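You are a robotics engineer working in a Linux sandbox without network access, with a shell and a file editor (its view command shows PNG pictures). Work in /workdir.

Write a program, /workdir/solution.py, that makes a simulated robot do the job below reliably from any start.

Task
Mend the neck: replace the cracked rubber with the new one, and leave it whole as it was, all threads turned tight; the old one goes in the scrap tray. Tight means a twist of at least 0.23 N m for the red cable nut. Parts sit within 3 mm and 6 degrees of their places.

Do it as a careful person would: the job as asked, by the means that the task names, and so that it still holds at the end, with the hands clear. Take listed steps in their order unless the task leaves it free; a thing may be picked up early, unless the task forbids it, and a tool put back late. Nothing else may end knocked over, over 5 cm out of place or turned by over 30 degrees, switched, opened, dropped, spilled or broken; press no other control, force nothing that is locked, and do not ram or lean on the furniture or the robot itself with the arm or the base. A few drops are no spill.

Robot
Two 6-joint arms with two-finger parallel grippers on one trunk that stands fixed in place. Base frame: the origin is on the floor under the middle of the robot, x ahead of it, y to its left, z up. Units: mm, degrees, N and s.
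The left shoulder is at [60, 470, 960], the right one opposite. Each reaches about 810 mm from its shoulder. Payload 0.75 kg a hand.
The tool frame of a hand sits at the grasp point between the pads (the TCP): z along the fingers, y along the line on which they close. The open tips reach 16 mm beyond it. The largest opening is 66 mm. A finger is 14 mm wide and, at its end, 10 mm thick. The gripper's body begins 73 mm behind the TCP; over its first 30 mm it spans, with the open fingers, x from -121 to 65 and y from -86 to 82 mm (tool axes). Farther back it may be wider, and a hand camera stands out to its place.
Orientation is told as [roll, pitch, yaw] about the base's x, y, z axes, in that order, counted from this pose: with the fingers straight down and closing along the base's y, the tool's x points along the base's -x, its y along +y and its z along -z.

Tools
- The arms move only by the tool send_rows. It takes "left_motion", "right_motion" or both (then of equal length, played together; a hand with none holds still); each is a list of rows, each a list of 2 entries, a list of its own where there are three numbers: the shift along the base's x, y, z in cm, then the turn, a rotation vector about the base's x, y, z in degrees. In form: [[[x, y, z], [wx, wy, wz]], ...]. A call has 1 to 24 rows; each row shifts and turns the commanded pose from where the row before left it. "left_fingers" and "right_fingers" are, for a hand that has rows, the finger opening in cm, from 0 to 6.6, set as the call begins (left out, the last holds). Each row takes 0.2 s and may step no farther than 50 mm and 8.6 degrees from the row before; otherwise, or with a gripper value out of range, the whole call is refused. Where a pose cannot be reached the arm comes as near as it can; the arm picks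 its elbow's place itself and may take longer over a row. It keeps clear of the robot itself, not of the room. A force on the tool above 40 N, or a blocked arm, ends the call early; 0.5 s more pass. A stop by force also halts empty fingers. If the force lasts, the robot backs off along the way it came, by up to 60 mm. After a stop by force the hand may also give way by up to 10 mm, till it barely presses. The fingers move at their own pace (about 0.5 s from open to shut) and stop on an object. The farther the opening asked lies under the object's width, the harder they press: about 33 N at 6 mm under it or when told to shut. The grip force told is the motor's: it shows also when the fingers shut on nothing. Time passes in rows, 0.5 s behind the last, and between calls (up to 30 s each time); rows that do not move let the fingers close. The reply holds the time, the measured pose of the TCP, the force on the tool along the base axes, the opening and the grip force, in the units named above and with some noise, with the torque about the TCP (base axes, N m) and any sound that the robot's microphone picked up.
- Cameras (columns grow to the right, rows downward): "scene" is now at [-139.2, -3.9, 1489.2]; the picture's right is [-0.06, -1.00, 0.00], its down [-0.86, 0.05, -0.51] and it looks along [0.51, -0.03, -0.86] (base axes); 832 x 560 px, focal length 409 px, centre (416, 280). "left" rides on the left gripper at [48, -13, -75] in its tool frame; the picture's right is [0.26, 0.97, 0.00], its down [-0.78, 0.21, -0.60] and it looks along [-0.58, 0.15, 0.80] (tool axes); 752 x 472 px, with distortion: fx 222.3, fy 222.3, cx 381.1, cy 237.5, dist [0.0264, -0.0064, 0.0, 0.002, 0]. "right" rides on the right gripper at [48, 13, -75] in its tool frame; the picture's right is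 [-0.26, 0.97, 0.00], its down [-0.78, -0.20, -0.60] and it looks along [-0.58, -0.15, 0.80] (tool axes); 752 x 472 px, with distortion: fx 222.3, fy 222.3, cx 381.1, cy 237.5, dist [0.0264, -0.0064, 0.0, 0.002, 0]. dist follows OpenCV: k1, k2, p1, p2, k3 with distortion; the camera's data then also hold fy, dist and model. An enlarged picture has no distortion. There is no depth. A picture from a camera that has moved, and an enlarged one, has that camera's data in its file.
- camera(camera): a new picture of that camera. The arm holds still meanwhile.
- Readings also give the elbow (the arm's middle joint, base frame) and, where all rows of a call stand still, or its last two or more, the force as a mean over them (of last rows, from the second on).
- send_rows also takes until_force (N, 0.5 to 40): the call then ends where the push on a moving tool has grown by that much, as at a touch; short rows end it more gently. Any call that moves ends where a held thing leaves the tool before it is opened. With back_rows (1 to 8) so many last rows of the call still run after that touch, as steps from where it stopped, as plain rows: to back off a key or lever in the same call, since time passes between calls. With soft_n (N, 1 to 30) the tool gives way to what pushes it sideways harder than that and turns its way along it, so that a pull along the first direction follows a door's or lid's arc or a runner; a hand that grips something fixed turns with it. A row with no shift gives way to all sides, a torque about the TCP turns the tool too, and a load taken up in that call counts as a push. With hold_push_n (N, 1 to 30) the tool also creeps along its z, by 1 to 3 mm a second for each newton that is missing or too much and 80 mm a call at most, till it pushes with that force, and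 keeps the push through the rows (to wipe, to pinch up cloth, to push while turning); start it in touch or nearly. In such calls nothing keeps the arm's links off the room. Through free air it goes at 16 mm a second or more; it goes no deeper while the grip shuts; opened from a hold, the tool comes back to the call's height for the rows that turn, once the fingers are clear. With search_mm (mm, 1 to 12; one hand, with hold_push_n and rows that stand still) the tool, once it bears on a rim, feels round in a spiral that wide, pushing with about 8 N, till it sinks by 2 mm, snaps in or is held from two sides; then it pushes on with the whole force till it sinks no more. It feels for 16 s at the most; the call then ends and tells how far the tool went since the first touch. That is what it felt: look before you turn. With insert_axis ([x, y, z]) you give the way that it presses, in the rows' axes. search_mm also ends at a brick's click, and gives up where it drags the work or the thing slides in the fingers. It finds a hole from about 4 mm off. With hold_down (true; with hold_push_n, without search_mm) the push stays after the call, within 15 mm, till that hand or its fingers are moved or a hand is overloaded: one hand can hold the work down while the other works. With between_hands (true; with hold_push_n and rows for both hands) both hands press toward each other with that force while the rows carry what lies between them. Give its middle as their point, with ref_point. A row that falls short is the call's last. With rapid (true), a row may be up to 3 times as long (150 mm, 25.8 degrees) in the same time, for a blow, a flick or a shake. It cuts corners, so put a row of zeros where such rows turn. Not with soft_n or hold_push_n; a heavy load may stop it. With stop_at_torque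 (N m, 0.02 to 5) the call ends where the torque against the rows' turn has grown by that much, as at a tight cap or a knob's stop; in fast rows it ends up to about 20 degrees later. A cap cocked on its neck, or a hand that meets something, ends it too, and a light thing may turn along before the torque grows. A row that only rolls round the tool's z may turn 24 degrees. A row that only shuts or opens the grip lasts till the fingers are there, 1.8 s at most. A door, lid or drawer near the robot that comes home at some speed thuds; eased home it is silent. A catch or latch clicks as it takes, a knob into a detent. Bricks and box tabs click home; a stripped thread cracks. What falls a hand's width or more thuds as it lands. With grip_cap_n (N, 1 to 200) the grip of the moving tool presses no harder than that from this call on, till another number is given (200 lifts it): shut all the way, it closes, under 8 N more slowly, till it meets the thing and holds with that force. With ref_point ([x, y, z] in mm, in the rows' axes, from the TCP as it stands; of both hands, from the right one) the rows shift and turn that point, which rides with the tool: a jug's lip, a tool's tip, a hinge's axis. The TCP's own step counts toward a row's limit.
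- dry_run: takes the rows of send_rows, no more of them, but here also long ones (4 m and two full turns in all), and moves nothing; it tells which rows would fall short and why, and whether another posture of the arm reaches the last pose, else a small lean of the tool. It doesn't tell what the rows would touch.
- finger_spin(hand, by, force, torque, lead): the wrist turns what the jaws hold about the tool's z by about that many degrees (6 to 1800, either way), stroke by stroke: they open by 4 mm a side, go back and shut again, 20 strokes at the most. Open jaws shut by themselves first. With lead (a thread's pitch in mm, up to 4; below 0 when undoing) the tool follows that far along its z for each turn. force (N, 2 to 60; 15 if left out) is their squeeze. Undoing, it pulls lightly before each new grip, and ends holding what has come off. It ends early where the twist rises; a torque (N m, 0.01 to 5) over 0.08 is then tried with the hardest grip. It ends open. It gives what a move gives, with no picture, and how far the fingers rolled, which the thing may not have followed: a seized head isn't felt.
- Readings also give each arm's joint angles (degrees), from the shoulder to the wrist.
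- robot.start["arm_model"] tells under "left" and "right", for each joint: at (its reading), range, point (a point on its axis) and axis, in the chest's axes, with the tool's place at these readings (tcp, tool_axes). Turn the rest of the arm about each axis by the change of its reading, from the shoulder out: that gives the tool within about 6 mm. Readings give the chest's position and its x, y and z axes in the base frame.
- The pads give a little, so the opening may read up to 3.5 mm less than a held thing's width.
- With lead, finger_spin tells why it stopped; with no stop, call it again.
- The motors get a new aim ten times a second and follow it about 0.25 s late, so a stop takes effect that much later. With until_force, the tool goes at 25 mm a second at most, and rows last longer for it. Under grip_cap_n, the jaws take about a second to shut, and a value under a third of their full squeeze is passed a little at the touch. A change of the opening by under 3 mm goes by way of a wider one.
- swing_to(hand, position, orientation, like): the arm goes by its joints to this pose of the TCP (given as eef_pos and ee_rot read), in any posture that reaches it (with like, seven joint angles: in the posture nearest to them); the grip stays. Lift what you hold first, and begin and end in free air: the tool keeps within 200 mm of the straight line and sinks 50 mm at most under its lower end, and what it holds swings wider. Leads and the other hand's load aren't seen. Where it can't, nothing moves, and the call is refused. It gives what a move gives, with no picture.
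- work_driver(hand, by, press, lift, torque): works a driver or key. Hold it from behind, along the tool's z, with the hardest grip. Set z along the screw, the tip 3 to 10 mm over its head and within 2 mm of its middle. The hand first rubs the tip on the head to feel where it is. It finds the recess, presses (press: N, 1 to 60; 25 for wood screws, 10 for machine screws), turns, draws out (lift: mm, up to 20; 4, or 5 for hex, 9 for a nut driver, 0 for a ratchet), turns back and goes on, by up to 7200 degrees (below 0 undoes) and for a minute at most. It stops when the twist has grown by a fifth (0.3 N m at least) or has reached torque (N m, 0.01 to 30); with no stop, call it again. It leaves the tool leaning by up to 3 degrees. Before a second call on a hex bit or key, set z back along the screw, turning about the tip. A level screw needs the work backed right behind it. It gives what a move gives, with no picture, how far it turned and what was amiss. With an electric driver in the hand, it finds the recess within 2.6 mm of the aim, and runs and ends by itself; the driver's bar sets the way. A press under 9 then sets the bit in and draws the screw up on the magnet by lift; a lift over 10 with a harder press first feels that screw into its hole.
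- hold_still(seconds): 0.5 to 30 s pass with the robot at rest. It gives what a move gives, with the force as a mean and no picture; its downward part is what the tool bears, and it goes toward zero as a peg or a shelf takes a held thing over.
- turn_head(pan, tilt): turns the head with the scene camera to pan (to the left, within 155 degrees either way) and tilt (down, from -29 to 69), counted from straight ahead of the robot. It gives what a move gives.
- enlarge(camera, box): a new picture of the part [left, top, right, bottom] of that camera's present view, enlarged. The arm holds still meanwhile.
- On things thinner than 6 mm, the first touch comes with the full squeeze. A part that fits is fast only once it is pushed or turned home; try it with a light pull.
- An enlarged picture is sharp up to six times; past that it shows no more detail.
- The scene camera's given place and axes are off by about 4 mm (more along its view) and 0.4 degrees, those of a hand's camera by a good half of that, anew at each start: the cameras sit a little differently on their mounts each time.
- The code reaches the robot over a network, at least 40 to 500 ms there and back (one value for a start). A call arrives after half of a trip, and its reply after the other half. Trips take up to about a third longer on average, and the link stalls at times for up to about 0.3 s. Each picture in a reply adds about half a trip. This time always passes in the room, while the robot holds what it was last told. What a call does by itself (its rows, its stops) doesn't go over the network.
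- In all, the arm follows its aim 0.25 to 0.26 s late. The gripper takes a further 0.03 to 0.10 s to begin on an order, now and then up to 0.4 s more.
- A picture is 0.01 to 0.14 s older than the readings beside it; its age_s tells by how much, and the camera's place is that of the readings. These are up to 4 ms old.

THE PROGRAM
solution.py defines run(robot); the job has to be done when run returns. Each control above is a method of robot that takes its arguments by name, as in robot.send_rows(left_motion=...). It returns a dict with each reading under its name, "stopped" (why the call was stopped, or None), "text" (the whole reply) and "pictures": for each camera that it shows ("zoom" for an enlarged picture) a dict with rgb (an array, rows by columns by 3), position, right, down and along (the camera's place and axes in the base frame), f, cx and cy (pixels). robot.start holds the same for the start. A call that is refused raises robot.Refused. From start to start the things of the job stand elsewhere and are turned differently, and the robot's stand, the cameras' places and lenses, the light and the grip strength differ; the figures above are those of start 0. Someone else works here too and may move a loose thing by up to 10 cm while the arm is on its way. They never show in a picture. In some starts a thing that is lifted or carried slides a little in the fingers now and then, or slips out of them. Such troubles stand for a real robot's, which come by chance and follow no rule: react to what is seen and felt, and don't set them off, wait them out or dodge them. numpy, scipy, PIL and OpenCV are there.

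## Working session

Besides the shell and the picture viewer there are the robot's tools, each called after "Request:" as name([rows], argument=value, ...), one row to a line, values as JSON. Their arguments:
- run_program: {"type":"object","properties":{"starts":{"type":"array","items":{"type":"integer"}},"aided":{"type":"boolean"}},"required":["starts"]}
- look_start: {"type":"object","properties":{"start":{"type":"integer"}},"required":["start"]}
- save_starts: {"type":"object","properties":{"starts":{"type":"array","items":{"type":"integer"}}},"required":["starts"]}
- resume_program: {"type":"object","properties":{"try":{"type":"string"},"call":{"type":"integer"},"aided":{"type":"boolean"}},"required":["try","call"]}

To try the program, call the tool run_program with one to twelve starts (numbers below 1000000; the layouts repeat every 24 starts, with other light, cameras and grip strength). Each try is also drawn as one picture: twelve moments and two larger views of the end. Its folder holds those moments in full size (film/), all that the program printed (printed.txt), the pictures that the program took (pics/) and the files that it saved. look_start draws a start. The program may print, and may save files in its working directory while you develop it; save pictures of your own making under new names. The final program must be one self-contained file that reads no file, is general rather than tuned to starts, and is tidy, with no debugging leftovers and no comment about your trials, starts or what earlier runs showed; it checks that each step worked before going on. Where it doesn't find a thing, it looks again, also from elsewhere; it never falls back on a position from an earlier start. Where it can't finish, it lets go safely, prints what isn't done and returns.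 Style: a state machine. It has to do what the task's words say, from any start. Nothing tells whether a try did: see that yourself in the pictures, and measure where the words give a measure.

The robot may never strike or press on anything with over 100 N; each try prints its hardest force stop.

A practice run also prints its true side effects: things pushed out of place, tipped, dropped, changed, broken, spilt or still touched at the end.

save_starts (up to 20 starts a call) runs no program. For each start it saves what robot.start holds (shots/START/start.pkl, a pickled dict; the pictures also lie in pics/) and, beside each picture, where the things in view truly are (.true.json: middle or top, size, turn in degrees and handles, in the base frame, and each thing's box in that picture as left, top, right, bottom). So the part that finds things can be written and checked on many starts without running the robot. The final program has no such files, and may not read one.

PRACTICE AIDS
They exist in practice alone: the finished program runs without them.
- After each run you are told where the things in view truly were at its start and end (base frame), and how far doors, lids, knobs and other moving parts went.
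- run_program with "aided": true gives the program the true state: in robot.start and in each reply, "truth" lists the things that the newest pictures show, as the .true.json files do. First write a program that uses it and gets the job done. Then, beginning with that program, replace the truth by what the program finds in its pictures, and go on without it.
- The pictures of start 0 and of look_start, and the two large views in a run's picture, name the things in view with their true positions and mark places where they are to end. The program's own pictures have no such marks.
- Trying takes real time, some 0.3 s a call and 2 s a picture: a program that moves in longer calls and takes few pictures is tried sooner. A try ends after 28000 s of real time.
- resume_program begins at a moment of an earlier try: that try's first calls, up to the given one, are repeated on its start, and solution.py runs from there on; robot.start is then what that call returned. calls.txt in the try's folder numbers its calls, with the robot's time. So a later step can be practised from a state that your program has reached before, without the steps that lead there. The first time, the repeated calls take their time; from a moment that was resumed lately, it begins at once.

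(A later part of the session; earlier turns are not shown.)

```bash
cd /workdir && cat src/p1.py src/p3.py
```

```text
"""Replace the cracked rubber of the dummy neck and tighten the cable nut again."""
import contextlib
import copy
import functools
import itertools
from collections import Counter, namedtuple

import cv2
import numpy as np
from scipy.spatial.transform import Rotation

# ---------------------------------------------------------------- the things (mm)

UP = np.array([0.0, 0.0, 1.0])
TABLE = 740.0
PLATE_TOP = 752.0
FIRST_SEAT = 772.0
ROD_TIP = 902.0
ROD_RADIUS = 4.0
PITCH = 1.25
BORE = 4.45

Part = namedtuple('Part', 'name colour radius height chamfer mouth')
RUBBER = Part('rubber', 'black', 24.0, 16.0, 0.75, 6.0)
CRACKED = Part('cracked rubber', 'brown', 24.0, 16.0, 0.75, 6.0)
DISC = Part('neck disc', 'metal', 28.5, 9.0, 0.2, 6.0)
HEAD = Part('head plate', 'blue', 28.5, 12.0, 0.4, 6.0)
BUSHING = Part('bushing', 'white', 11.0, 14.0, 0.4, 6.0)
NUT = Part('cable nut', 'red', 14.9, 17.0, 0.7, 4.9)
NUT_COLLAR, COLLAR_RADIUS, COLLAR_MOUTH = 6.5, 8.6, 5.4
WHOLE_NECK = [RUBBER, DISC, RUBBER, DISC, RUBBER, DISC, RUBBER, HEAD, BUSHING, NUT]

TRAY_HALF = np.array([50.0, 60.0])
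TRAY_FLOOR, TRAY_TOP = 744.0, 765.0

# Usual colour of each surface, then how much its brightness and its hue vary.
COLOURS = dict(mat=((113, 138, 122), 0.25, 0.045), plate=((68, 68, 76), 0.14, 0.045),
               metal=((150, 150, 150), 0.3, 0.045), white=((185, 183, 180), 0.2, 0.045),
               black=((32, 32, 33), 0.16, 0.045), blue=((40, 75, 150), 0.3, 0.12),
               red=((150, 45, 40), 0.3, 0.12), brown=((100, 76, 46), 0.25, 0.1),
               yellow=((158, 135, 40), 0.3, 0.12))

Solid = namedtuple('Solid', 'base axis radius height colour')


def unit(v):
    return v / np.linalg.norm(v, axis=-1, keepdims=True)


def turn(vector):
    return Rotation.from_rotvec(vector).as_matrix()


def turn_vector(matrix):
    return Rotation.from_matrix(matrix).as_rotvec()


def about_z(degrees):
    return turn(UP * np.radians(degrees))


def collar(part):
    return NUT_COLLAR if part is NUT else 0.0


def middle_height(part):
    """How far the middle of a part's widest piece lies above its underside."""
    return (part.height + collar(part)) / 2


def depth_below(part, rise):
    """How far a part reaches down from that middle, where its axis has this upward component."""
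    level = np.sqrt(np.maximum(1 - rise ** 2, 0))
    rim = part.radius * level + (part.height - middle_height(part)) * np.abs(rise)
    return np.maximum(rim, COLLAR_RADIUS * level + middle_height(part) * rise)


def solids_of(part, middle, axis=UP):
    """The cylinders that make up a part."""
    base, low = middle - middle_height(part) * axis, part.chamfer + collar(part)
    solids = [Solid(base + low * axis, axis, part.radius, part.height - part.chamfer - low, part.colour)]
    if part is NUT:
        solids.append(Solid(base, axis, COLLAR_RADIUS, NUT_COLLAR, part.colour))
    return solids


def seat(level):
    """Height at which the part of that level rests, counted from the bottom of the neck."""
    return FIRST_SEAT + sum(part.height for part in WHOLE_NECK[:level])


class Fixture:
    """The base plate with its rod, and the parts that are on the rod."""

    def __init__(self, xy, yaw, parts):
        self.origin = np.array([xy[0], xy[1], 0.0])
        self.axes = about_z(yaw)
        self.parts = list(parts)

    def at(self, height):
        return self.origin + height * UP

    def place(self, level):
        """Where the part of that level has its middle."""
        return self.at(seat(level) + middle_height(WHOLE_NECK[level]))

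    def solids(self):
        solids = [Solid(self.at(759.0), UP, 34.1, 0.8, 'metal'), Solid(self.at(760.0), UP, 29.0, 12.0, 'metal')]
        for level, part in enumerate(self.parts):
            solids += solids_of(part, self.place(level))
        top = seat(len(self.parts))
        if top < ROD_TIP - 10:
            solids.append(Solid(self.at(top), UP, ROD_RADIUS, ROD_TIP - 4 - top, 'metal'))
        return solids

    def plate_edges(self, eye):
        """Outline of the base plate and of its label."""
        groups = []
        for quarter in range(4):
            out, along = (self.axes @ about_z(90 * quarter)).T[:2]
            near = (eye - self.origin) @ out > 60
            middle = self.at(TABLE) + 59.4 * out if near else self.at(750.1) + 60.2 * out
            groups.append((*segment(middle - 55 * along, middle + 55 * along, out, 30), 'plate'))
        corners = np.array([[-54.7, -32.2, 0], [-43.6, -32.2, 0], [-43.6, 32.2, 0], [-54.7, 32.2, 0]])
        corners = self.at(PLATE_TOP) + corners @ self.axes.T
        for a, b, count in zip(corners, np.roll(corners, -1, 0), (5, 20, 5, 20)):
            groups.append((*segment(a, b, np.cross(unit(b - a), UP), count), 'white'))
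        return groups

    def on_plate(self, points):
        return np.abs((points - self.origin) @ self.axes)[:, :2].max(1) < 60


# ---------------------------------------------------------------- the head and the arms

TIP = 15.4
FULL_OPENING = 66.0
SPARE_REACH = 6.0
STRAIGHT_DOWN = np.diag([-1.0, 1.0, -1.0])
JOINTS = [0, 1, 3, 4, 5, 6]
STILL = [[0, 0, 0], [0, 0, 0]]
READING_ERRORS = np.r_[np.radians([1.3, 0.2, 0.2, 5, 2, 1.2]), 6, 6, 4]

Pose = namedtuple('Pose', 'point axes')


class Setback(Exception):
    """A step did not work out."""


def between(a, b, share):
    return Pose(a.point + share * (b.point - a.point), turn(share * turn_vector(b.axes @ a.axes.T)) @ a.axes)


def gap(a, b):
    """The shift and the turn, in mm and degrees, that lead from pose a to pose b."""
    return b.point - a.point, np.degrees(turn_vector(b.axes @ a.axes.T))


def mismatch(a, b):
    """The same as six numbers, in mm and radians."""
    return np.r_[b.point - a.point, turn_vector(b.axes @ a.axes.T)]


def box_points(x, y, heights):
    return np.array([[a, b, c] for a in np.linspace(*x, 7) for b in np.linspace(*y, 7) for c in heights])


def finger_corners(opening, side, z):
    """A finger's section at z in the tool frame: pad front, pad back, outer back, outer front."""
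    back, inner = TIP - z, opening / 2
    outer = inner + 1.66 + 0.447 * back
    x0, x1 = -1.7 - 0.111 * back, 8.4 + 0.197 * back
    return np.array([[x0, side * inner, z], [x1, side * inner, z], [x1, side * outer, z], [x0, side * outer, z]])


def fit_fingers(view, opening):
    """A view in the tool frame, moved till the fingers' outline fits, and the share of it that is confirmed."""
    groups = []
    for side in (1, -1):
        tip, root = finger_corners(opening, side, TIP), finger_corners(opening, side, -4.0)
        groups += [(*segment(tip[0], tip[1], np.array([0, -side, 1.0]), 14), 'black'),
                   (*segment(tip[2], root[2], np.array([1.0, side, 1]), 20), 'black')]
    edges = edges_of(view, groups)
    shifts = combinations(*[np.arange(-7, 7.1, 0.7)] * 3)
    pixels = view.pixel(edges.points - shifts[:, None])
    inner, outer = (view.colours(pixels + by * edges.normals).max(2) < 85 for by in (-4, 4))
    shift = shifts[((inner & ~outer).mean(1) - 0.002 * (shifts ** 2).sum(1)).argmax()]
    return register(view.placed(view.eye + shift, view.axes), lambda v: edges_of(v, groups), view.eye + shift,
                    [2.5, 2.5, 2.5, 0.3, 0.3, 0.3], (10, 7, 5, 3, 2))


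class Chain:
    """The kinematics of one arm."""

    def __init__(self, model, chest, chest_axes):
        self.zero = np.radians(model['at'])[JOINTS]
        self.limits = np.radians(model['range'])[JOINTS]
        self.points = chest + np.array(model['point'])[JOINTS] @ chest_axes
        self.axes = unit(np.array(model['axis'])[JOINTS] @ chest_axes)
        tool = Rotation.from_matrix((np.array(model['tool_axes']) @ chest_axes).T).as_matrix()
        self.tool = Pose(chest + np.array(model['tcp']) @ chest_axes, tool)
        self.shoulder, elbow, wrist = self.points[[1, 2, 4]]
        self.upper, self.lower = np.linalg.norm(elbow - self.shoulder), np.linalg.norm(wrist - elbow)
        self.hand = np.linalg.norm(self.tool.point - wrist)

    def forward(self, angles):
        swing, shift, points, axes = np.eye(3), np.zeros(3), [], []
        for point, axis, joint in zip(self.points, self.axes, turn(self.axes * (angles - self.zero)[:, None])):
            points.append(swing @ point + shift)
            axes.append(swing @ axis)
            shift, swing = shift + swing @ (point - joint @ point), swing @ joint
        tip = swing @ self.tool.point + shift
        return Pose(tip, swing @ self.tool.axes), np.c_[np.cross(axes, tip - np.array(points)), axes].T

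    def inverse(self, pose, angles):
        for _ in range(25):
            now, jacobian = self.forward(angles)
            step = np.linalg.solve(jacobian, mismatch(now, pose))
            angles = angles + step * 0.3 / max(np.abs(step).max(), 0.3)
            if np.abs(step).max() < 1e-4:
                break
        return angles

    def wrist(self, pose):
        return pose.point - self.hand * pose.axes[:, 2]

    def spare_reach(self, pose):
        return self.upper + self.lower - np.linalg.norm(self.wrist(pose) - self.shoulder)

    def wrist_bend(self, pose):
        """How far the hand points down from the forearm's line; near 0 the wrist cannot steer."""
        reach = self.wrist(pose) - self.shoulder
        distance, away = np.linalg.norm(reach), unit(reach * [1, 1, 0])
        inner = np.arccos(min((self.lower ** 2 + distance ** 2 - self.upper ** 2) / (2 * self.lower * distance), 1))
        hand = np.arctan2(-pose.axes[2, 2], pose.axes[:, 2] @ away)
        return np.degrees(hand - inner + np.arcsin(reach[2] / distance))


def enlarged(robot, camera, box):
    return View(robot.enlarge(camera=camera, box=[int(edge) for edge in box])['pictures']['zoom'])


class Head:
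    """The head's camera, turned one way."""

    def __init__(self, robot, pan, tilt):
        robot.turn_head(pan=pan, tilt=tilt)
        self.robot, self.whole = robot, View(robot.camera(camera='scene')['pictures']['scene'])

    def look(self, box):
        return enlarged(self.robot, 'scene', box).placed(self.whole.eye, self.whole.axes)

    def look_at(self, point):
        return self.look(self.whole.box_round(point))

    def look_round(self, centre):
        """A view of the table round a place."""
        corners = self.whole.pixel(centre + box_points((-230, 280), (-330, 330), [TABLE]))
        size = self.whole.labels.shape[::-1]
        return self.look(np.r_[np.clip(corners.min(0), 0, size), np.clip(corners.max(0), 0, size)])

    def adopt(self, view):
        self.whole = self.whole.placed(view.eye, view.axes)


class Arm:
    """One arm. Poses given to it and taken from it are true ones, as its camera has found them.

    Each joint's reading is off by a constant. The joints also sag and stick, so every aim leads
    the joint by an amount that is learnt on the way.
    """

    def __init__(self, robot, side):
        start = robot.start
        self.robot, self.side = robot, side
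        self.chain = Chain(start['arm_model'][side], np.array(start['chest position']), np.array(start['chest axes']))
        self.offsets, self.shift = np.zeros(6), np.zeros(3)
        self.lead = np.radians([0, -0.9, -0.45, 0.05, -0.15, 0, 0.15, 0.8, 0.35, 0.1, 0.2, 0.18])
        self.doubt = np.diag(np.radians([0.1, 0.3, 0.3, 0.1, 0.2, 0.1, 0.05, 0.15, 0.1, 0.05, 0.07, 0.07]) ** 2)
        self.sense(start)
        self.aim = None
        self.lens = View(start['pictures'][side])
        self.listed_mount = Pose((self.lens.eye - self.read.point) @ self.read.axes, self.lens.axes @ self.read.axes)
        self.mount = self.listed_mount

    def sense(self, reply):
        def reading(name):
            return np.array(reply[f'{self.side}_{name}'], float)
        self.opening, self.torque = float(reading('opening')), reading('ft_torque')
        self.angles = np.radians(reading('joint angles'))[JOINTS]
        axes = Rotation.from_euler('xyz', reading('ee_rot'), degrees=True).as_matrix() @ STRAIGHT_DOWN
        self.refine(Pose(reading('eef_pos'), axes))

    def refine(self, read):
        """Make the joint angles agree with the tool's pose as it is read, which is told more finely."""
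        pose, jacobian = self.chain.forward(self.angles)
        weight = np.r_[[1 / 0.1] * 3, [1 / np.radians(0.05)] * 3]
        system = np.r_[jacobian * weight[:, None], np.eye(6) / np.radians(0.04)]
        step = np.linalg.lstsq(system, np.r_[mismatch(pose, read) * weight, np.zeros(6)], rcond=None)[0]
        self.read, self.angles = read, self.angles + step

    @property
    def pose(self):
        point, axes = self.chain.forward(self.angles + self.offsets)[0]
        return Pose(point + self.shift, axes)

    def unshifted(self, pose):
        return Pose(pose.point - self.shift, pose.axes)

    def spare_reach(self, pose):
        return self.chain.spare_reach(self.unshifted(pose))

    def reaches(self, pose):
        """Whether the arm can work at that pose and a little above it."""
        above = Pose(pose.point + 25 * UP, pose.axes)
        return self.spare_reach(above) > 2 * SPARE_REACH and self.chain.wrist_bend(pose) > 15

    def eased(self, pose):
        """The pose with as much more lean as the arm needs to reach it."""
        hinge = np.cross(unit((pose.point - self.chain.shoulder) * [1, 1, 0]), UP)
        for _ in range(20):
            lack = SPARE_REACH - self.spare_reach(pose)
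            if lack < 0.1:
                return pose
            pose = Pose(pose.point, turn(hinge * lack / self.chain.hand) @ pose.axes)
        raise Setback('the place is out of reach')

    def facing(self, point, lean, yaw=0.0):
        """Tool axes that lean away from the shoulder, with the pads upright."""
        away = point - self.chain.shoulder
        return about_z(np.degrees(np.arctan2(away[1], away[0])) + yaw) @ turn([0, -np.radians(lean), 0]) @ STRAIGHT_DOWN

    def yaw(self, pose):
        """How far a pose is turned anticlockwise from facing away from the shoulder."""
        across = pose.axes[:, 1] @ self.facing(pose.point, 0)
        return np.degrees(np.arctan2(across[0], across[1]))

    def anchor(self):
        """Make the robot's commanded pose known, where the arm stands."""
        angles = self.angles + self.lead[:6]
        aim = self.chain.forward(angles)[0]
        euler = Rotation.from_matrix(aim.axes @ STRAIGHT_DOWN).as_euler('xyz', degrees=True)
        try:
            self.sense(self.robot.swing_to(hand=self.side, position=aim.point.tolist(), orientation=euler.tolist(),
                                           like=np.insert(np.degrees(angles), 2, 0).tolist()))
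            self.aim = aim
        except self.robot.Refused:
            self.aim = self.aim or self.read

    def send(self, aims, rapid=False, **options):
        """Run the commanded pose through aims."""
        limit = 2.9 if rapid else 0.97
        poses = [self.aim]
        for aim in aims:
            shift, twist = gap(poses[-1], aim)
            count = int(max(np.linalg.norm(shift) / 50, np.linalg.norm(twist) / 8.6) / limit) + 1
            poses += [between(poses[-1], aim, (k + 1) / count) for k in range(count)]
        for first in range(0, len(poses) - 1, 24):
            batch = poses[first:first + 25]
            rows = [[(shift / 10).tolist(), twist.tolist()] for shift, twist in map(gap, batch, batch[1:])]
            reply = self.robot.send_rows(**{f'{self.side}_motion': rows}, rapid=rapid, **options)
            self.sense(reply)
            self.aim = batch[-1]
            if reply['stopped']:
                self.aim = None
                raise Setback(reply['stopped'])

    def follow(self, path, free=True, **options):
        """Take the tool through a list of poses. Only a free move tells about sag and friction."""
        if self.aim is None:
            self.anchor()
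        start = angles = turned_at = self.angles
        least = np.radians([0.03, 0.04, 0.05, 0.08, 0.08, 0.1])
        signs, aims = np.zeros(6), []
        for pose in path:
            angles = self.chain.inverse(self.unshifted(self.eased(pose)), angles + self.offsets) - self.offsets
            moves = np.abs(angles - turned_at) > least
            signs = np.where(moves, np.sign(angles - turned_at), signs)
            turned_at = np.where(moves, angles, turned_at)
            aims.append(angles + self.lead[:6] + signs * self.lead[6:])
        poses = [self.chain.forward(aim)[0] for aim in aims + [angles + self.lead[:6]]]
        self.send(poses[:-1] + [poses[-2]] * 2 + poses[-1:], **options)
        travel = np.degrees(np.abs(self.angles - start)[:5].max())
        self.doubt += np.diag(np.radians([0.01, 0.03, 0.03, 0.01, 0.02, 0.01] + [0.005] * 6) ** 2) * (1 + travel)
        if free and signs.any():
            self.learn(aims[-1] - self.angles, signs)

    def learn(self, lag, signs):
        """Kalman update of each joint's sag and dead band from how far it fell short."""
        moved = signs != 0
        model = np.c_[np.eye(6), np.diag(signs)][moved]
        scatter = np.linalg.inv(self.chain.forward(self.angles)[1])[moved] * np.r_[[0.7] * 3, [np.radians(0.05)] * 3]
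        noise = scatter @ scatter.T + np.eye(moved.sum()) * np.radians(0.06) ** 2
        gain = self.doubt @ model.T @ np.linalg.inv(model @ self.doubt @ model.T + noise)
        self.lead += gain @ np.clip(lag[moved] - model @ self.lead, -0.03, 0.03)
        self.doubt -= gain @ model @ self.doubt

    def move(self, goal, speed=130.0, free=True, **options):
        """Go straight to a pose, easing in and out."""
        start = self.pose
        shift, twist = gap(start, goal)
        rows = int(max(np.linalg.norm(shift) / (0.2 * speed), np.linalg.norm(twist) / 5.5) * 1.3) + 1
        shares = np.linspace(0, 1, rows + 1)[1:]
        shares = shares - 0.3 * np.sin(2 * np.pi * shares) / np.pi
        self.follow([between(start, goal, share) for share in shares], free, **options)

    def settle(self, goal, within, speed):
        """Go to a pose and correct till the tool is that near to it; twice as much is let pass in height."""
        for _ in range(4):
            self.move(goal, speed)
            if np.linalg.norm((goal.point - self.pose.point) * [1, 1, 0.5]) < within:
                break

    def wriggle(self, goal, radius):
        """Go slowly to a pose while the wrist makes small circles, so that a hole's chamfer finds its peg."""
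        start, rows, path = self.pose, 20, []
        for row in range(1, rows + 1):
            pose, size = between(start, goal, row / rows), radius * min(row, rows - row, 2) / 2
            swing = turn(size / self.chain.hand * np.array([np.cos(row), np.sin(row), 0]))
            wrist = self.chain.wrist(pose)
            path.append(Pose(wrist + swing @ (pose.point - wrist), swing @ pose.axes))
        self.follow(path, free=False)

    def roll(self, degrees, pace, twist):
        """Turn the last joint alone, anticlockwise from above. Tells whether that twist has stopped it."""
        aim, angles = self.aim, np.linspace(0, degrees, int(abs(degrees) / pace) + 2)[1:]
        try:
            self.send([Pose(aim.point, aim.axes @ about_z(-angle)) for angle in angles], rapid=True, stop_at_torque=twist)
        except Setback as stop:
            if 'torque' not in str(stop):
                raise
            return True
        return False

    def fingers(self, opening):
        self.sense(self.robot.send_rows(**{f'{self.side}_motion': [STILL], f'{self.side}_fingers': opening / 10}))

    def picture(self, box):
        """An enlarged picture of the hand's camera, with the pose that the motors read at that moment."""
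        view = enlarged(self.robot, self.side, box)
        axes = view.axes.T @ self.listed_mount.axes
        self.refine(Pose(view.eye - axes @ self.listed_mount.point, axes))
        return view

    def mounted(self, view):
        """A view of the hand's camera, placed in the true frame."""
        pose = self.pose
        return view.placed(pose.point + pose.axes @ self.mount.point, self.mount.axes @ pose.axes.T)

    def look(self, box=(140, 0, 620, 300)):
        """A view from the hand, with the fingers left out."""
        view = self.picture(box).placed(*self.mount)
        for side in (1, -1):
            view = view.without(np.r_[finger_corners(self.opening, side, TIP), finger_corners(self.opening, side, -45)])
        return self.mounted(view)

    def look_at(self, point):
        return self.look(self.mounted(self.lens).box_round(point))

    def calibrate(self):
        """Find how the camera sits on the hand, from the outline of the open fingers."""
        moved, share = fit_fingers(self.picture([250, 100, 510, 263]).placed(*self.listed_mount), self.opening)
        if share > 0.5:
            self.mount = Pose(moved.eye, moved.axes)
        return share > 0.5

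    def adopt(self, view):
        """Take the camera's place in a view that was fitted to the fixture as true, with the likeliest reading errors."""
        axes = view.axes.T @ self.mount.axes
        true = Pose(view.eye - axes @ self.mount.point, axes)
        for _ in range(3):
            pose, jacobian = self.chain.forward(self.angles + self.offsets)
            miss = mismatch(pose, true) + jacobian @ self.offsets
            errors = READING_ERRORS * np.linalg.lstsq(np.c_[jacobian, np.eye(6, 3)] * READING_ERRORS, miss, rcond=None)[0]
            self.offsets, self.shift = errors[:6], errors[6:]
```

```bash
cd /workdir && cat src/p4.py
```

```text
# ---------------------------------------------------------------- the bench

STAND_FRONT, STAND_TOP = 200.0, 840.0
PAD_MIDDLE = 3.6
LEANS = (12, 17, 22, 28, 34, 40, 46)
BACK_LEANS = (-28, -20, -10, 0)
MOST_LEAN = 50
FLAT = 0.99
LIKELY_SCORE, SURE_SCORE = 0.2, 0.65
LIKELY_RATING, FAIR_RATING, SURE_RATING = 2.0, 2.3, 2.8

Grip = namedtuple('Grip', 'arm lean yaw')

HAND = np.vstack([box_points((-40, 40), (-86, 86), [-73, -110]), box_points((-121, 65), (-35, 35), [-73, -135]),
                  box_points((-45, 45), (-45, 45), [-160, -200, -240])])


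def flat_distance(a, b):
    return np.linalg.norm((a - b)[..., :2], axis=-1)


def box_distance(points, middle, axes, half):
    outside = np.abs((points - middle) @ axes)[..., :2] - half
    return np.linalg.norm(np.maximum(outside, 0), axis=-1) + np.minimum(outside.max(-1), 0)


def opening_for(part):
    return min(2 * part.radius + 14, FULL_OPENING)


@functools.cache
def open_fingers(part):
    return np.vstack([finger_corners(opening_for(part), side, z) for side in (1, -1) for z in (TIP, 0, -20, -45)])


def resting_on(part, place):
    """The middle of a part that stands upright on a place."""
    return place + middle_height(part) * UP


def grip_pose(grip, part, middle, rise=1.0, on_pad=PAD_MIDDLE):
    """The hand's pose that has a part's rim between the pads, the tips just above what it rests on.

    rise is the upward component of the part's axis; a part on its side is gripped just past its middle.
    """
    lean, axes = np.radians(grip.lean), grip.arm.facing(middle, grip.lean, grip.yaw)
    if abs(rise) < 0.8:
        return Pose(middle - axes @ [on_pad, 0, TIP - 6], axes)
    depth = depth_below(part, np.sign(rise))
    spare = (1.5 if depth < 5.5 else 2.5) + 5 * abs(np.sin(lean))
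    return Pose(middle + spare / 2 * UP - axes @ [on_pad, 0, TIP - (depth - spare / 2) / np.cos(lean)], axes)


def upright_lean(part, axis):
    """The hand's lean at which a part stands upright that has this axis in the tool frame."""
    period = 360 if part is NUT else 180
    return (np.degrees(np.arctan2(-axis[0], -axis[2])) + 50) % period - 50


def best_of(sightings):
    """The first sure sighting, or else the best one."""
    best = Sighting(0.0, None, UP)
    for sighting in sightings:
        if sighting.rating > best.rating:
            best = sighting
        if best.rating > SURE_RATING:
            break
    return best


class Item:
    """One single part: its level on the rod, and how it was last seen to lie if it is off the rod.

    It is astray as long as it is not known to lie flat on the mat.
    """

    def __init__(self, part, level):
        self.part, self.level = part, level
        self.middle, self.axis, self.astray = None, UP, False
        self.mistaken = []

    def lose(self):
        self.middle, self.axis, self.astray = None, UP, True


class Bench:
    """What is known of the table, and the grips and places that follow from it."""

    def __init__(self, arms, fixture, overview):
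        self.arms, self.fixture, self.overview = arms, fixture, overview
        self.items = [Item(part, level) for level, part in enumerate(WHOLE_NECK)]
        self.scrap = Item(CRACKED, fixture.parts.index(CRACKED))
        self.new = self.items[self.scrap.level]
        self.tray, self.tray_in_sight, self.spoiled = None, False, []
        origin = fixture.origin
        places = grid(origin, 400, 10) + TABLE * UP
        self.lookalikes = places[spot_part(overview.without_solids(fixture.solids()), DISC, places) > 0.4, 0]
        ys, xs = origin[1] + np.arange(-300, 301, 20), origin[0] + np.arange(60, 400, 4)
        cells = np.stack(np.broadcast_arrays(xs, ys[:, None], TABLE), -1)
        ends = np.where(overview.share(cells[:, :, None], 'mat') > 0, xs, 0).max(1)
        ends = np.array([ends[max(k - 2, 0):k + 3].max() for k in range(len(ends))])
        self.far_edge = ys, np.where(ends > 0, ends, xs[-1])
        self.look_for_tray(overview, origin, 400)
        self.new.lose()

    def loose_items(self, but=None):
        return [item for item in self.items + [self.scrap] if item.middle is not None and item is not but]

    def inside_tray(self, points):
        """How far points are within the tray's walls."""
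        return -box_distance(points, *self.tray, TRAY_HALF) if self.tray else np.full(points.shape[:-1], -1e3)

    def floor(self, points):
        """The height of what a part would rest on at these points."""
        floor = np.where(self.inside_tray(points) > 0, TRAY_FLOOR, TABLE)
        floor = np.where(box_distance(points, self.fixture.origin, self.fixture.axes, 60) < 0, PLATE_TOP, floor)
        for solid in self.fixture.solids():
            floor = np.where(flat_distance(points, solid.base) < solid.radius, solid.base[2] + solid.height, floor)
        return floor

    def distance(self, points, but=None):
        """How far points are beside or above the things that are known to stand on the table."""
        things = [(box_distance(points, self.fixture.origin, self.fixture.axes, 60), PLATE_TOP),
                  (np.abs(self.inside_tray(points) - 1) - 1, TRAY_TOP)]
        things += [(flat_distance(points, s.base) - s.radius, s.base[2] + s.height) for s in self.fixture.solids()]
        things += [(flat_distance(points, item.middle) - item.part.radius, 2 * item.middle[2] - TABLE)
                   for item in self.loose_items(but)]
        things += [(flat_distance(points, place) - 20, TABLE + 40) for place in self.lookalikes[::3]]
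        return np.min([np.maximum(beside, points[..., 2] - top) for beside, top in things], 0)

    def finger_room(self, pose, item):
        return self.distance(pose.point + open_fingers(item.part) @ pose.axes.T, item).min()

    def workable(self, arm, pose, item):
        """Whether the arm reaches a pose round an item, clear of the table, the things on it and its own stand."""
        if not arm.reaches(pose):
            return False
        points = pose.point + HAND @ pose.axes.T
        x, y, z = points.T
        stand = np.maximum(x - STAND_FRONT, z - STAND_TOP)
        wall = np.interp(y, *self.far_edge) + 0.4 * (z - TABLE) - x
        return (min(stand.min(), wall.min(), z.min() - TABLE + 4) > 12 and self.distance(points, item).min() > 12
                and self.finger_room(pose, item) > -3)

    def reaches_rod(self, grip, part):
        return grip.arm.reaches(grip_pose(grip._replace(yaw=0), part, resting_on(part, self.fixture.at(ROD_TIP - 15))))

    def scrap_place(self):
        return resting_on(CRACKED, self.tray.point + TRAY_FLOOR * UP)

    def scrap_grip(self, arm):
        """The most upright way in which that arm reaches into the tray, if any."""
        grips = (Grip(arm, lean, yaw) for lean in LEANS[:5] for yaw in (0, -20, 20, -40, 40))
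        return next((grip for grip in grips
                     if self.workable(arm, grip_pose(grip, CRACKED, self.scrap_place()), self.scrap)), None)

    def delivers(self, item, arm, lean):
        """Whether an item that stands upright in that hand at that lean can go straight to where it belongs."""
        if item is self.scrap:
            way = self.scrap_grip(arm)
            return way is not None and abs(way.lean - lean) < 25
        return -5 < lean < LEANS[2] + 4 and self.reaches_rod(Grip(arm, lean, 0), item.part)

    def grips(self, item, in_use):
        """The ways to pick up a loose item, each with its cost.

        A part that has toppled is gripped so that leaning the hand over tips it toward upright.
        """
        costs, delivers = {}, functools.cache(self.delivers)
        for grip in itertools.starmap(Grip, itertools.product(self.arms, BACK_LEANS + LEANS, range(-165, 166, 15))):
            pose = grip_pose(grip, item.part, item.middle, item.axis[2])
            axis = item.axis @ pose.axes
            if abs(axis[1]) < 0.35 and self.workable(grip.arm, pose, item):
                lean = round(upright_lean(item.part, axis))
                awkward = abs(lean - LEANS[0]) + 2 * abs(lean - np.clip(lean, LEANS[0], MOST_LEAN)) + 0.12 * abs(grip.yaw)
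                unsafe = 100 * abs(axis[1]) + 6 * max(10 - self.finger_room(pose, item), 0)
                costs[grip] = awkward + unsafe + 30 * (not delivers(item, grip.arm, lean)) + 4 * (grip.arm is not in_use)
        return costs

    def free_spot(self, item, arm, lean):
        """A clear place on the mat that the arm reaches at that lean and from which the item can be delivered.

        Gives the item's middle there and the hand's pose, or None.
        """
        part, need = item.part, item.part.radius + 22
        places = grid(self.fixture.origin, 300, 10) + TABLE * UP
        clear = self.overview.share(places + ring(np.linspace(8, need - 8, 4), 0, 16), 'mat') > 0.97
        places = places[clear & (self.overview.in_sight(places + ring([need], 0)) == 1), 0]
        for spoiled in self.spoiled:
            places = places[flat_distance(places, spoiled) > 50]
        room = np.minimum(self.distance(places, item), -self.inside_tray(places))
        places, room = resting_on(part, places[room > need]), room[room > need]
        reach = flat_distance(places, arm.chain.shoulder)
        cost = np.abs(flat_distance(places, self.fixture.origin) - 150) + 0.3 * np.maximum(reach - 520, 0) + 0.3 * room
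        ways = [(price + 0.5 * abs(yaw), k, yaw) for k, price in enumerate(cost) for yaw in (0, -30, 30, -55, 55, -80, 80)]
        onward = [(hand, slant) for slant in LEANS[:3] for hand in self.arms if self.delivers(item, hand, slant)]
        for _, k, yaw in sorted(ways):
            pose = grip_pose(Grip(arm, lean, yaw), part, places[k])
            if self.workable(arm, pose, item) and any(
                    self.workable(hand, grip_pose(Grip(hand, slant, twist), part, places[k]), item)
                    for hand, slant in onward for twist in (0, -30, 30)):
                return places[k], pose
        return None

    def grip_on_rod(self, item, in_use):
        """A grip that takes the item off the rod and on to the tray or to a free place."""
        grips = [Grip(arm, lean, 0) for lean in LEANS[:3] for arm in self.arms]
        grips = [grip for grip in grips if self.reaches_rod(grip, item.part)]
        grips.sort(key=lambda grip: grip.lean + 8 * (grip.arm is not in_use))
        direct = (grip for grip in grips if item is self.scrap and self.delivers(item, grip.arm, grip.lean))
        by_mat = (grip for grip in grips if self.free_spot(item, grip.arm, grip.lean))
        return next(itertools.chain(direct, by_mat), None)

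    def look_for_tray(self, view, centre, half):
        middle, yaw, score = spot_tray(view, centre, half)
        note('tray', middle, yaw, score)
        self.tray_in_sight = score > 0.6
        if self.tray_in_sight:
            self.tray = Pose(middle, about_z(yaw))
        return self.tray_in_sight

    def candidates(self, view, item, centre, half):
        """The likeliest middles of a loose item round a place, with their scores, leaving out what is something else."""
        part, origin = item.part, self.fixture.origin
        places = grid(centre, half, 3)[:, 0]
        places = places[(places[:, 0] > STAND_FRONT) & (places[:, 0] < np.interp(places[:, 1], *self.far_edge) + 10)]
        places[:, 2] = self.floor(places)
        taken = [(origin, np.where(places[:, 2] > FIRST_SEAT, part.radius + ROD_RADIUS, 0.6 * part.radius + DISC.radius))]
        taken += [(place, 20) for place in item.mistaken]
        taken += [(other.middle, 30) for other in self.loose_items(item) if other.part.colour in alike(part.colour)]
        taken += [(place, 40) for place in self.lookalikes if part.colour in alike('metal')]
        places = places[np.all([flat_distance(places, place) > radius for place, radius in taken], 0)]
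        aloft, places = places[:, 2] > FIRST_SEAT, places[:, None]
        scores = spot_part(view.without_solids(self.fixture.solids()), part, places)
        scores[aloft] = spot_part(view, part, places[aloft])
        scores *= 1 - 0.1 * flat_distance(places[:, 0], centre) / half
        for _ in range(3):
            if scores.max(initial=0) > LIKELY_SCORE:
                place, score = best_place(scores, places)
                note('spot', part.name, place, score)
                yield resting_on(part, place), score
                scores[flat_distance(places[:, 0], place) < 1.3 * part.radius] = 0

    def measure(self, view, item, near):
        """The sighting of a loose item at a place where it may be."""
        part, floor = item.part, self.floor(near)
        if floor <= FIRST_SEAT:
            view = view.without_solids(self.fixture.solids())
            floor = self.floor(near + ring([0.7 * part.radius], 0)).min()
        middle, share = fit_part(view, part, near, [5, 5, 2, 1, 1, 0.1], (14, 9, 5, 3, 2), self.fixture)
        note('fit', middle, share)
        if share > 0.6 and not item.astray and part is not NUT:
            return Sighting(np.inf, middle, UP)
        fits = [fit_loose(view, part, near, floor, collar_up) for collar_up in {False, part is NUT}]
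        rating, loose, axis = max(fits, key=lambda fit: fit.rating)
        note('loose', loose, axis * 57, [round(float(fit.rating), 2) for fit in fits])
        axis = axis if part is NUT else axis * np.sign(axis[2])
        axis = np.sign(axis[2]) * UP if abs(axis[2]) > FLAT else axis
        agrees = share > 0.6 and axis[2] > FLAT and np.linalg.norm(middle - loose) < 4
        return Sighting(rating, middle if agrees else loose, axis)

    def record(self, item, sighting):
        item.middle, item.axis = sighting.middle, sighting.axis
        item.astray = bool(item.axis[2] < FLAT or self.floor(item.middle) > TABLE)
```

```bash
cd /workdir && sed -n 1,330p src/p5.py
```

```text
# ---------------------------------------------------------------- the job

TRAVEL = 945.0
PARK = np.array([250.0, 400.0, 1080.0])
WIDE = (40, 0, 720, 427)
NUT_LEVEL = len(WHOLE_NECK) - 1
NUT_TRAVEL = 7.0
STROKE = 180.0
TWISTS = (0.33, 0.30, 0.27)
MOST_STATES, MOST_SETBACKS, MOST_OF_A_KIND = 250, 30, 6


def at_height(pose, height):
    return Pose(np.r_[pose.point[:2], height], pose.axes)


def raised(pose, by):
    return Pose(pose.point + by * UP, pose.axes)


class Job:
    """The state machine: each state does one step, checks it, and gives the next state."""

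    def __init__(self, robot):
        self.robot = robot
        self.arms = [Arm(robot, 'left'), Arm(robot, 'right')]
        self.calibrated = []
        self.arm = self.main = self.item = self.hold = None
        self.fixture = self.bench = self.head = None
        self.nut_lean, self.nut_slack = LEANS[0], 0.0
        self.threaded, self.tight, self.scrapped = True, False, False
        self.setbacks = Counter()

    # ------------------------------------------------------------ moving about

    def rise(self, arm):
        if arm.pose.point[2] < TRAVEL - 10:
            arm.move(at_height(arm.pose, TRAVEL), 90, free=False)

    def park(self, arm):
        point = PARK * [1, np.sign(arm.chain.shoulder[1]), 1]
        if np.linalg.norm(arm.pose.point - point) > 30:
            self.rise(arm)
            arm.move(Pose(point, arm.facing(point, 0)), 200)

    def travel(self, arm, pose):
        """Bring that arm's hand above a pose, over the top of the neck, with the other arm parked."""
        if self.arm not in (None, arm):
            self.park(self.arm)
        self.arm = arm
        self.rise(arm)
        if not self.hold:
            arm.anchor()
        goal = at_height(pose, max(pose.point[2], TRAVEL))
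        if abs(arm.yaw(goal) - arm.yaw(arm.pose)) > 150:
            halfway = (arm.pose.point + goal.point) / 2
            arm.move(Pose(halfway, arm.facing(halfway, LEANS[0], (arm.yaw(goal) + arm.yaw(arm.pose)) / 2)), 160)
        arm.move(goal, 160)

    def holding(self):
        return self.hold is not None and abs(self.arm.opening - (2 * self.item.part.radius - 1.5)) < 4.5

    def held_lean(self):
        return upright_lean(self.item.part, self.hold.axes)

    def held_pose(self):
        """The held part's middle and frame: z along its axis, y along the fingers' closing."""
        pose = self.arm.pose
        axis = pose.axes @ self.hold.axes
        forward = unit(np.cross(pose.axes[:, 1], axis))
        return Pose(pose.point + pose.axes @ self.hold.point, np.c_[forward, np.cross(axis, forward), axis])

    def held_solids(self):
        held = self.held_pose()
        return solids_of(self.item.part, held.point, held.axes[:, 2])

    def record_hold(self, pose, middle, axis):
        """Keep the held part's middle and axis in the tool frame."""
        self.hold = Pose((middle - pose.point) @ pose.axes, axis @ pose.axes)

    def carrying_to(self, middle, axes):
        """The hand's pose, near to axes, in which the held part stands upright there."""
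        axes = turn(np.cross(axes @ self.hold.axes, UP)) @ axes
        axes = self.arm.eased(Pose(middle - axes @ self.hold.point, axes)).axes
        return Pose(middle - axes @ self.hold.point, axes)

    def resting_at(self, place, floor, axes):
        """The hand's pose in which the held part is over place, and it or a fingertip just reaches the floor."""
        middle = axes @ self.hold.point
        underside = middle[2] - depth_below(self.item.part, (axes @ self.hold.axes)[2])
        tips = (finger_corners(self.arm.opening, 1, TIP) @ axes[2]).min()
        return Pose(np.r_[place[:2] - middle[:2], floor - min(underside, tips - 0.5)], axes)

    def pick(self, grip, middle, axis):
        """Come down round the item from just above it, and grip it; the pads centre and square it."""
        arm, part = self.arm, self.item.part
        pose = grip_pose(grip, part, middle, axis[2])
        arm.settle(raised(pose, depth_below(part, axis[2]) + depth_below(part, -axis[2]) + 3), 1.8, 90)
        for _ in range(3):
            arm.move(pose, 40)
            miss = gap(arm.pose, pose)[0]
            if miss[2] < -6:
                raise Setback(f'the fingers met something beside the {part.name}')
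            if np.linalg.norm(miss) < 2:
                break
        arm.fingers(0)
        self.record_hold(arm.pose, middle, axis)
        lean = np.radians(self.held_lean())
        self.hold = Pose(self.hold.point * [1, 0, 1], -np.array([np.sin(lean), 0, np.cos(lean)]))
        note('pick', part.name, self.hold.point, self.held_lean(), arm.opening)
        if not self.holding():
            raise Setback(f'the fingers did not get the {part.name}')

    def lift(self):
        self.arm.move(at_height(self.arm.pose, TRAVEL), 70, free=False)
        if not self.holding():
            raise Setback(f'the {self.item.part.name} slipped out')

    def lower(self, pose, speed=40):
        """Set the held part down with a light push; tells how far short it came."""
        self.arm.move(raised(pose, -2.0), speed, free=False)
        return self.arm.pose.point[2] - pose.point[2]

    def release(self, spare=14):
        self.arm.fingers(min(2 * self.item.part.radius + spare, FULL_OPENING))
        self.hold = None

    # ------------------------------------------------------------ looking

    def new_overview(self):
        for arm in self.arms:
            self.park(arm)
        bench = self.bench
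        bench.overview = self.head.look_round(self.fixture.origin)
        bench.look_for_tray(bench.overview, self.fixture.origin, 400)
        return bench.overview

    def views_all_round(self):
        """Cameras with their views of the table: the head's, then those of the hands on all sides of the neck."""
        yield self.head, self.new_overview()
        origin = self.fixture.origin
        for side in (400, -400):
            yield self.head, self.head.look_round(origin + [0, side, 0])
        for arm in sorted(self.arms, key=lambda arm: arm is not self.main):
            away = unit((origin - arm.chain.shoulder) * [1, 1, 0])
            for side in (0, 130, -130):
                point = origin + side * np.cross(UP, away) + 1000 * UP
                point -= away * max(flat_distance(point, arm.chain.shoulder) - 560, 0)
                self.travel(arm, Pose(point, arm.facing(point, 12)))
                yield arm, arm.look(WIDE)

    def sightings(self, camera, view, centre, half):
        """The item at hand as measured in enlarged pictures of its likeliest places in a camera's view."""
        for place, _ in self.bench.candidates(view, self.item, centre, half):
            yield self.bench.measure(camera.look_at(place), self.item, place)

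    def sight_neck(self, arm, first=False):
        """Find the hand's true pose from a picture of the fixture."""
        view, pivot = arm.look(), arm.pose.point
        spreads, reaches = ([0.3, 0.3, 0.1, 0.1, 0.1, 0.1], [3, 3, 3, 1, 1, 1]), (12, 8, 5, 3, 2)
        if first:
            place, score = spot_neck(view, self.fixture.origin, 50)
            if score > 0.5:
                view = view.placed(view.eye + self.fixture.origin - place, view.axes)
            pivot, spreads, reaches = self.fixture.place(NUT_LEVEL), ([6, 6, 8, 3, 3, 3],), (30, 24, 18) + reaches
        masked = view.without_solids(self.held_solids(), 14) if self.hold else view
        for spread in spreads:
            moved, share = register(masked, fixture_outline(self.fixture), pivot, spread, reaches)
            note('neck', share)
            if share > 0.5:
                break
        else:
            raise Setback('the neck does not look as it should')
        arm.adopt(moved)
        note('  shift', arm.shift, 'change', moved.eye - view.eye, 'offsets', np.degrees(arm.offsets))
        return view.placed(moved.eye, moved.axes)

    def hover(self, arm, opening, lean=LEANS[0], yaw=0):
        """Bring the empty hand above the neck; gives its view from there."""
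        self.travel(arm, Pose(self.fixture.origin, arm.facing(self.fixture.origin, lean, yaw)))
        arm.fingers(opening)
        return self.sight_neck(arm)

    def top_part_offset(self, view):
        """How far the uppermost part on the rod is from its place, or None if it is not seen there."""
        level = len(self.fixture.parts) - 1
        part, below = self.fixture.parts[level], copy.copy(self.fixture)
        below.parts = self.fixture.parts[:level]
        place = self.nut_place() if part is NUT else self.fixture.place(level)
        middle, share = fit_part(view, part, place, [1, 1, 5, 2, 2, 0.1], (12, 8, 5, 3, 2), below)
        top = self.fixture.at(middle[2] - middle_height(part)) + top_face(part)
        note('top', part.name, middle - place, share, view.share(top, part.colour))
        return middle - place if share > 0.5 and view.share(top, part.colour) > 0.6 else None

    def sight_held(self, view):
        """Measure how the part lies in the fingers."""
        held = self.held_pose()
        middle, axis, strength = fit_held(view, self.item.part, *held)
        note('held', self.item.part.name, (middle - held.point) @ held.axes, axis @ held.axes * 57, strength)
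        if strength > 1.5:
            self.record_hold(self.arm.pose, middle, axis)
        return strength > 1.5

    def look_closely(self, grip):
        """Bring the open hand above the loose item as for that grip, and measure how the item lies."""
        arm, item, was = grip.arm, self.item, self.item.middle
        pose = grip_pose(grip, item.part, was, item.axis[2])
        self.travel(arm, pose)
        arm.fingers(opening_for(item.part))
        arm.move(raised(pose, 50), 130)
        seen = self.bench.measure(arm.look_at(was), item, was)
        if seen.rating < SURE_RATING:
            seen = best_of(itertools.chain([seen], self.sightings(arm, arm.look(WIDE), was, 120)))
        if seen.rating < FAIR_RATING:
            item.mistaken.append(was)
            item.lose()
            raise Setback(f'the {item.part.name} is not where it was seen')
        self.bench.record(item, seen)

    # ------------------------------------------------------------ the nut

    def nut_place(self):
        return self.fixture.place(NUT_LEVEL) + self.nut_slack * UP

    def nut_pose(self, roll=0.0):
        """The pose that has the nut on the last joint's axis, turned anticlockwise by roll."""
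        pose = grip_pose(Grip(self.main, self.nut_lean, 0), NUT, self.nut_place(), on_pad=0)
        return Pose(pose.point, pose.axes @ about_z(-roll))

    def nut_roll(self):
        return self.arm.yaw(self.arm.pose)

    def least_nut_lean(self):
        top = self.fixture.place(NUT_LEVEL) + (NUT_TRAVEL + 5) * UP
        poses = ((lean, grip_pose(Grip(self.main, lean, 0), NUT, top, on_pad=0)) for lean in range(LEANS[0]))
        return next((lean for lean, pose in poses if self.main.spare_reach(pose) > SPARE_REACH), LEANS[0])

    def reach_for_nut(self):
        """Bring the open fingers round the nut on the rod."""
        self.item = self.bench.items[NUT_LEVEL]
        offset = self.top_part_offset(self.hover(self.main, opening_for(NUT)))
        if offset is None:
            raise Setback('the nut is not on the rod')
        self.nut_slack += offset[2]
        self.arm.settle(raised(self.nut_pose(), NUT.height + 3), 2, 60)
        self.arm.settle(self.nut_pose(), 1.5, 40)

    def regrip_nut(self, roll):
        arm, start = self.arm, self.nut_roll()
        arm.fingers(opening_for(NUT))
        arm.follow([self.nut_pose(angle) for angle in np.linspace(start, roll, int(abs(roll - start) / 23) + 2)[1:]],
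                   rapid=True)
        if np.linalg.norm(self.nut_pose().point - arm.pose.point) > 3:
            arm.settle(self.nut_pose(roll), 1.5, 40)
        arm.fingers(0)
        if abs(arm.opening - 2 * NUT.radius + 1.5) > 4:
            raise Setback('the fingers did not get the nut')

    def turn_nut(self, degrees, pace=23, twist=0.4):
        """Turn the gripped nut, and reckon how far it has gone on its thread. Tells whether it holds that twist."""
        start = self.nut_roll()
        stalled = self.arm.roll(degrees, pace, twist)
        self.nut_slack = float(np.clip(self.nut_slack + PITCH * (self.nut_roll() - start) / 360, -0.5, NUT_TRAVEL))
        note('turn', self.nut_roll() - start, self.nut_slack, self.arm.pose.point - self.nut_pose().point, self.arm.torque[2], stalled)
        return stalled

    def nut_comes_off(self):
        """Pull lightly: a loose nut is taken along, else the hand comes back."""
        start = self.arm.pose
        for height in (11, 24):
            self.arm.move(raised(start, height), 40, free=False)
            note('pull', self.arm.pose.point - start.point)
            if self.arm.pose.point[2] < start.point[2] + height / 2:
                self.arm.move(start, 40, free=False)
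                return False
        self.nut_slack = NUT_TRAVEL
        self.record_hold(start, self.nut_place(), UP)
        self.fixture.parts.pop()
        return True

    # ------------------------------------------------------------ the states

    def survey(self):
        """Find the neck, its cracked rubber, the tray and the new rubber with the head's camera."""
        for arm in self.arms:
            self.park(arm)
        for pan, tilt in ((0, 50), (25, 50), (-25, 50), (0, 35)):
            self.head = Head(self.robot, pan, tilt)
            place, score = spot_neck(self.head.whole, [480, 0], 400)
            if score > 0.6:
                break
        else:
            raise Setback('the neck is not in sight')
        view = self.head.look_round(place)
        place = spot_neck(view, place, 30)[0]
        yaw = plate_yaw(view, place)
        for freedom in (3, 0.3):
            fixture = Fixture(place, yaw, WHOLE_NECK)
            moved, share = register(view, fixture_outline(fixture), fixture.at(830),
                                    [8, 8, 8, 0.3, 0.3, freedom], (10, 6, 3, 2))
            yaw -= np.degrees(turn_vector(moved.axes.T @ view.axes)[2])
        toward = unit((moved.eye - place) * [1, 1, 0])
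        wall = np.array([RUBBER.radius * about_z(a) @ toward + z * UP for z in (2, 4, 6) for a in range(-50, 51, 10)])
        brown = {level: moved.share(fixture.at(seat(level)) + wall, 'brown')
                 for level, part in enumerate(WHOLE_NECK) if part is RUBBER}
        level = max(brown, key=brown.get)
        note('survey', place, yaw, share, brown[level])
        if share < 0.5 or brown[level] < 0.3:
            raise Setback('the cracked rubber cannot be made out')
        fixture.parts[level] = CRACKED
        self.head.adopt(moved)
        self.fixture, self.bench = fixture, Bench(self.arms, fixture, moved)
        self.main = min(self.arms, key=lambda arm: flat_distance(arm.chain.shoulder, place))
        self.item = self.bench.new
        self.spot_new(moved)
        return self.calibrate

    def spot_new(self, view):
        new = self.bench.new
        if new.astray:
            middle, score = next(self.bench.candidates(view, new, self.fixture.origin, 300), (None, 0))
            if score > SURE_SCORE:
                new.middle, new.astray = middle, False

    def calibrate(self):
        """Let each hand find its camera's mounting and its true pose, the main arm last."""
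        for arm in sorted(self.arms, key=lambda arm: arm is self.main):
            if arm in self.calibrated:
```

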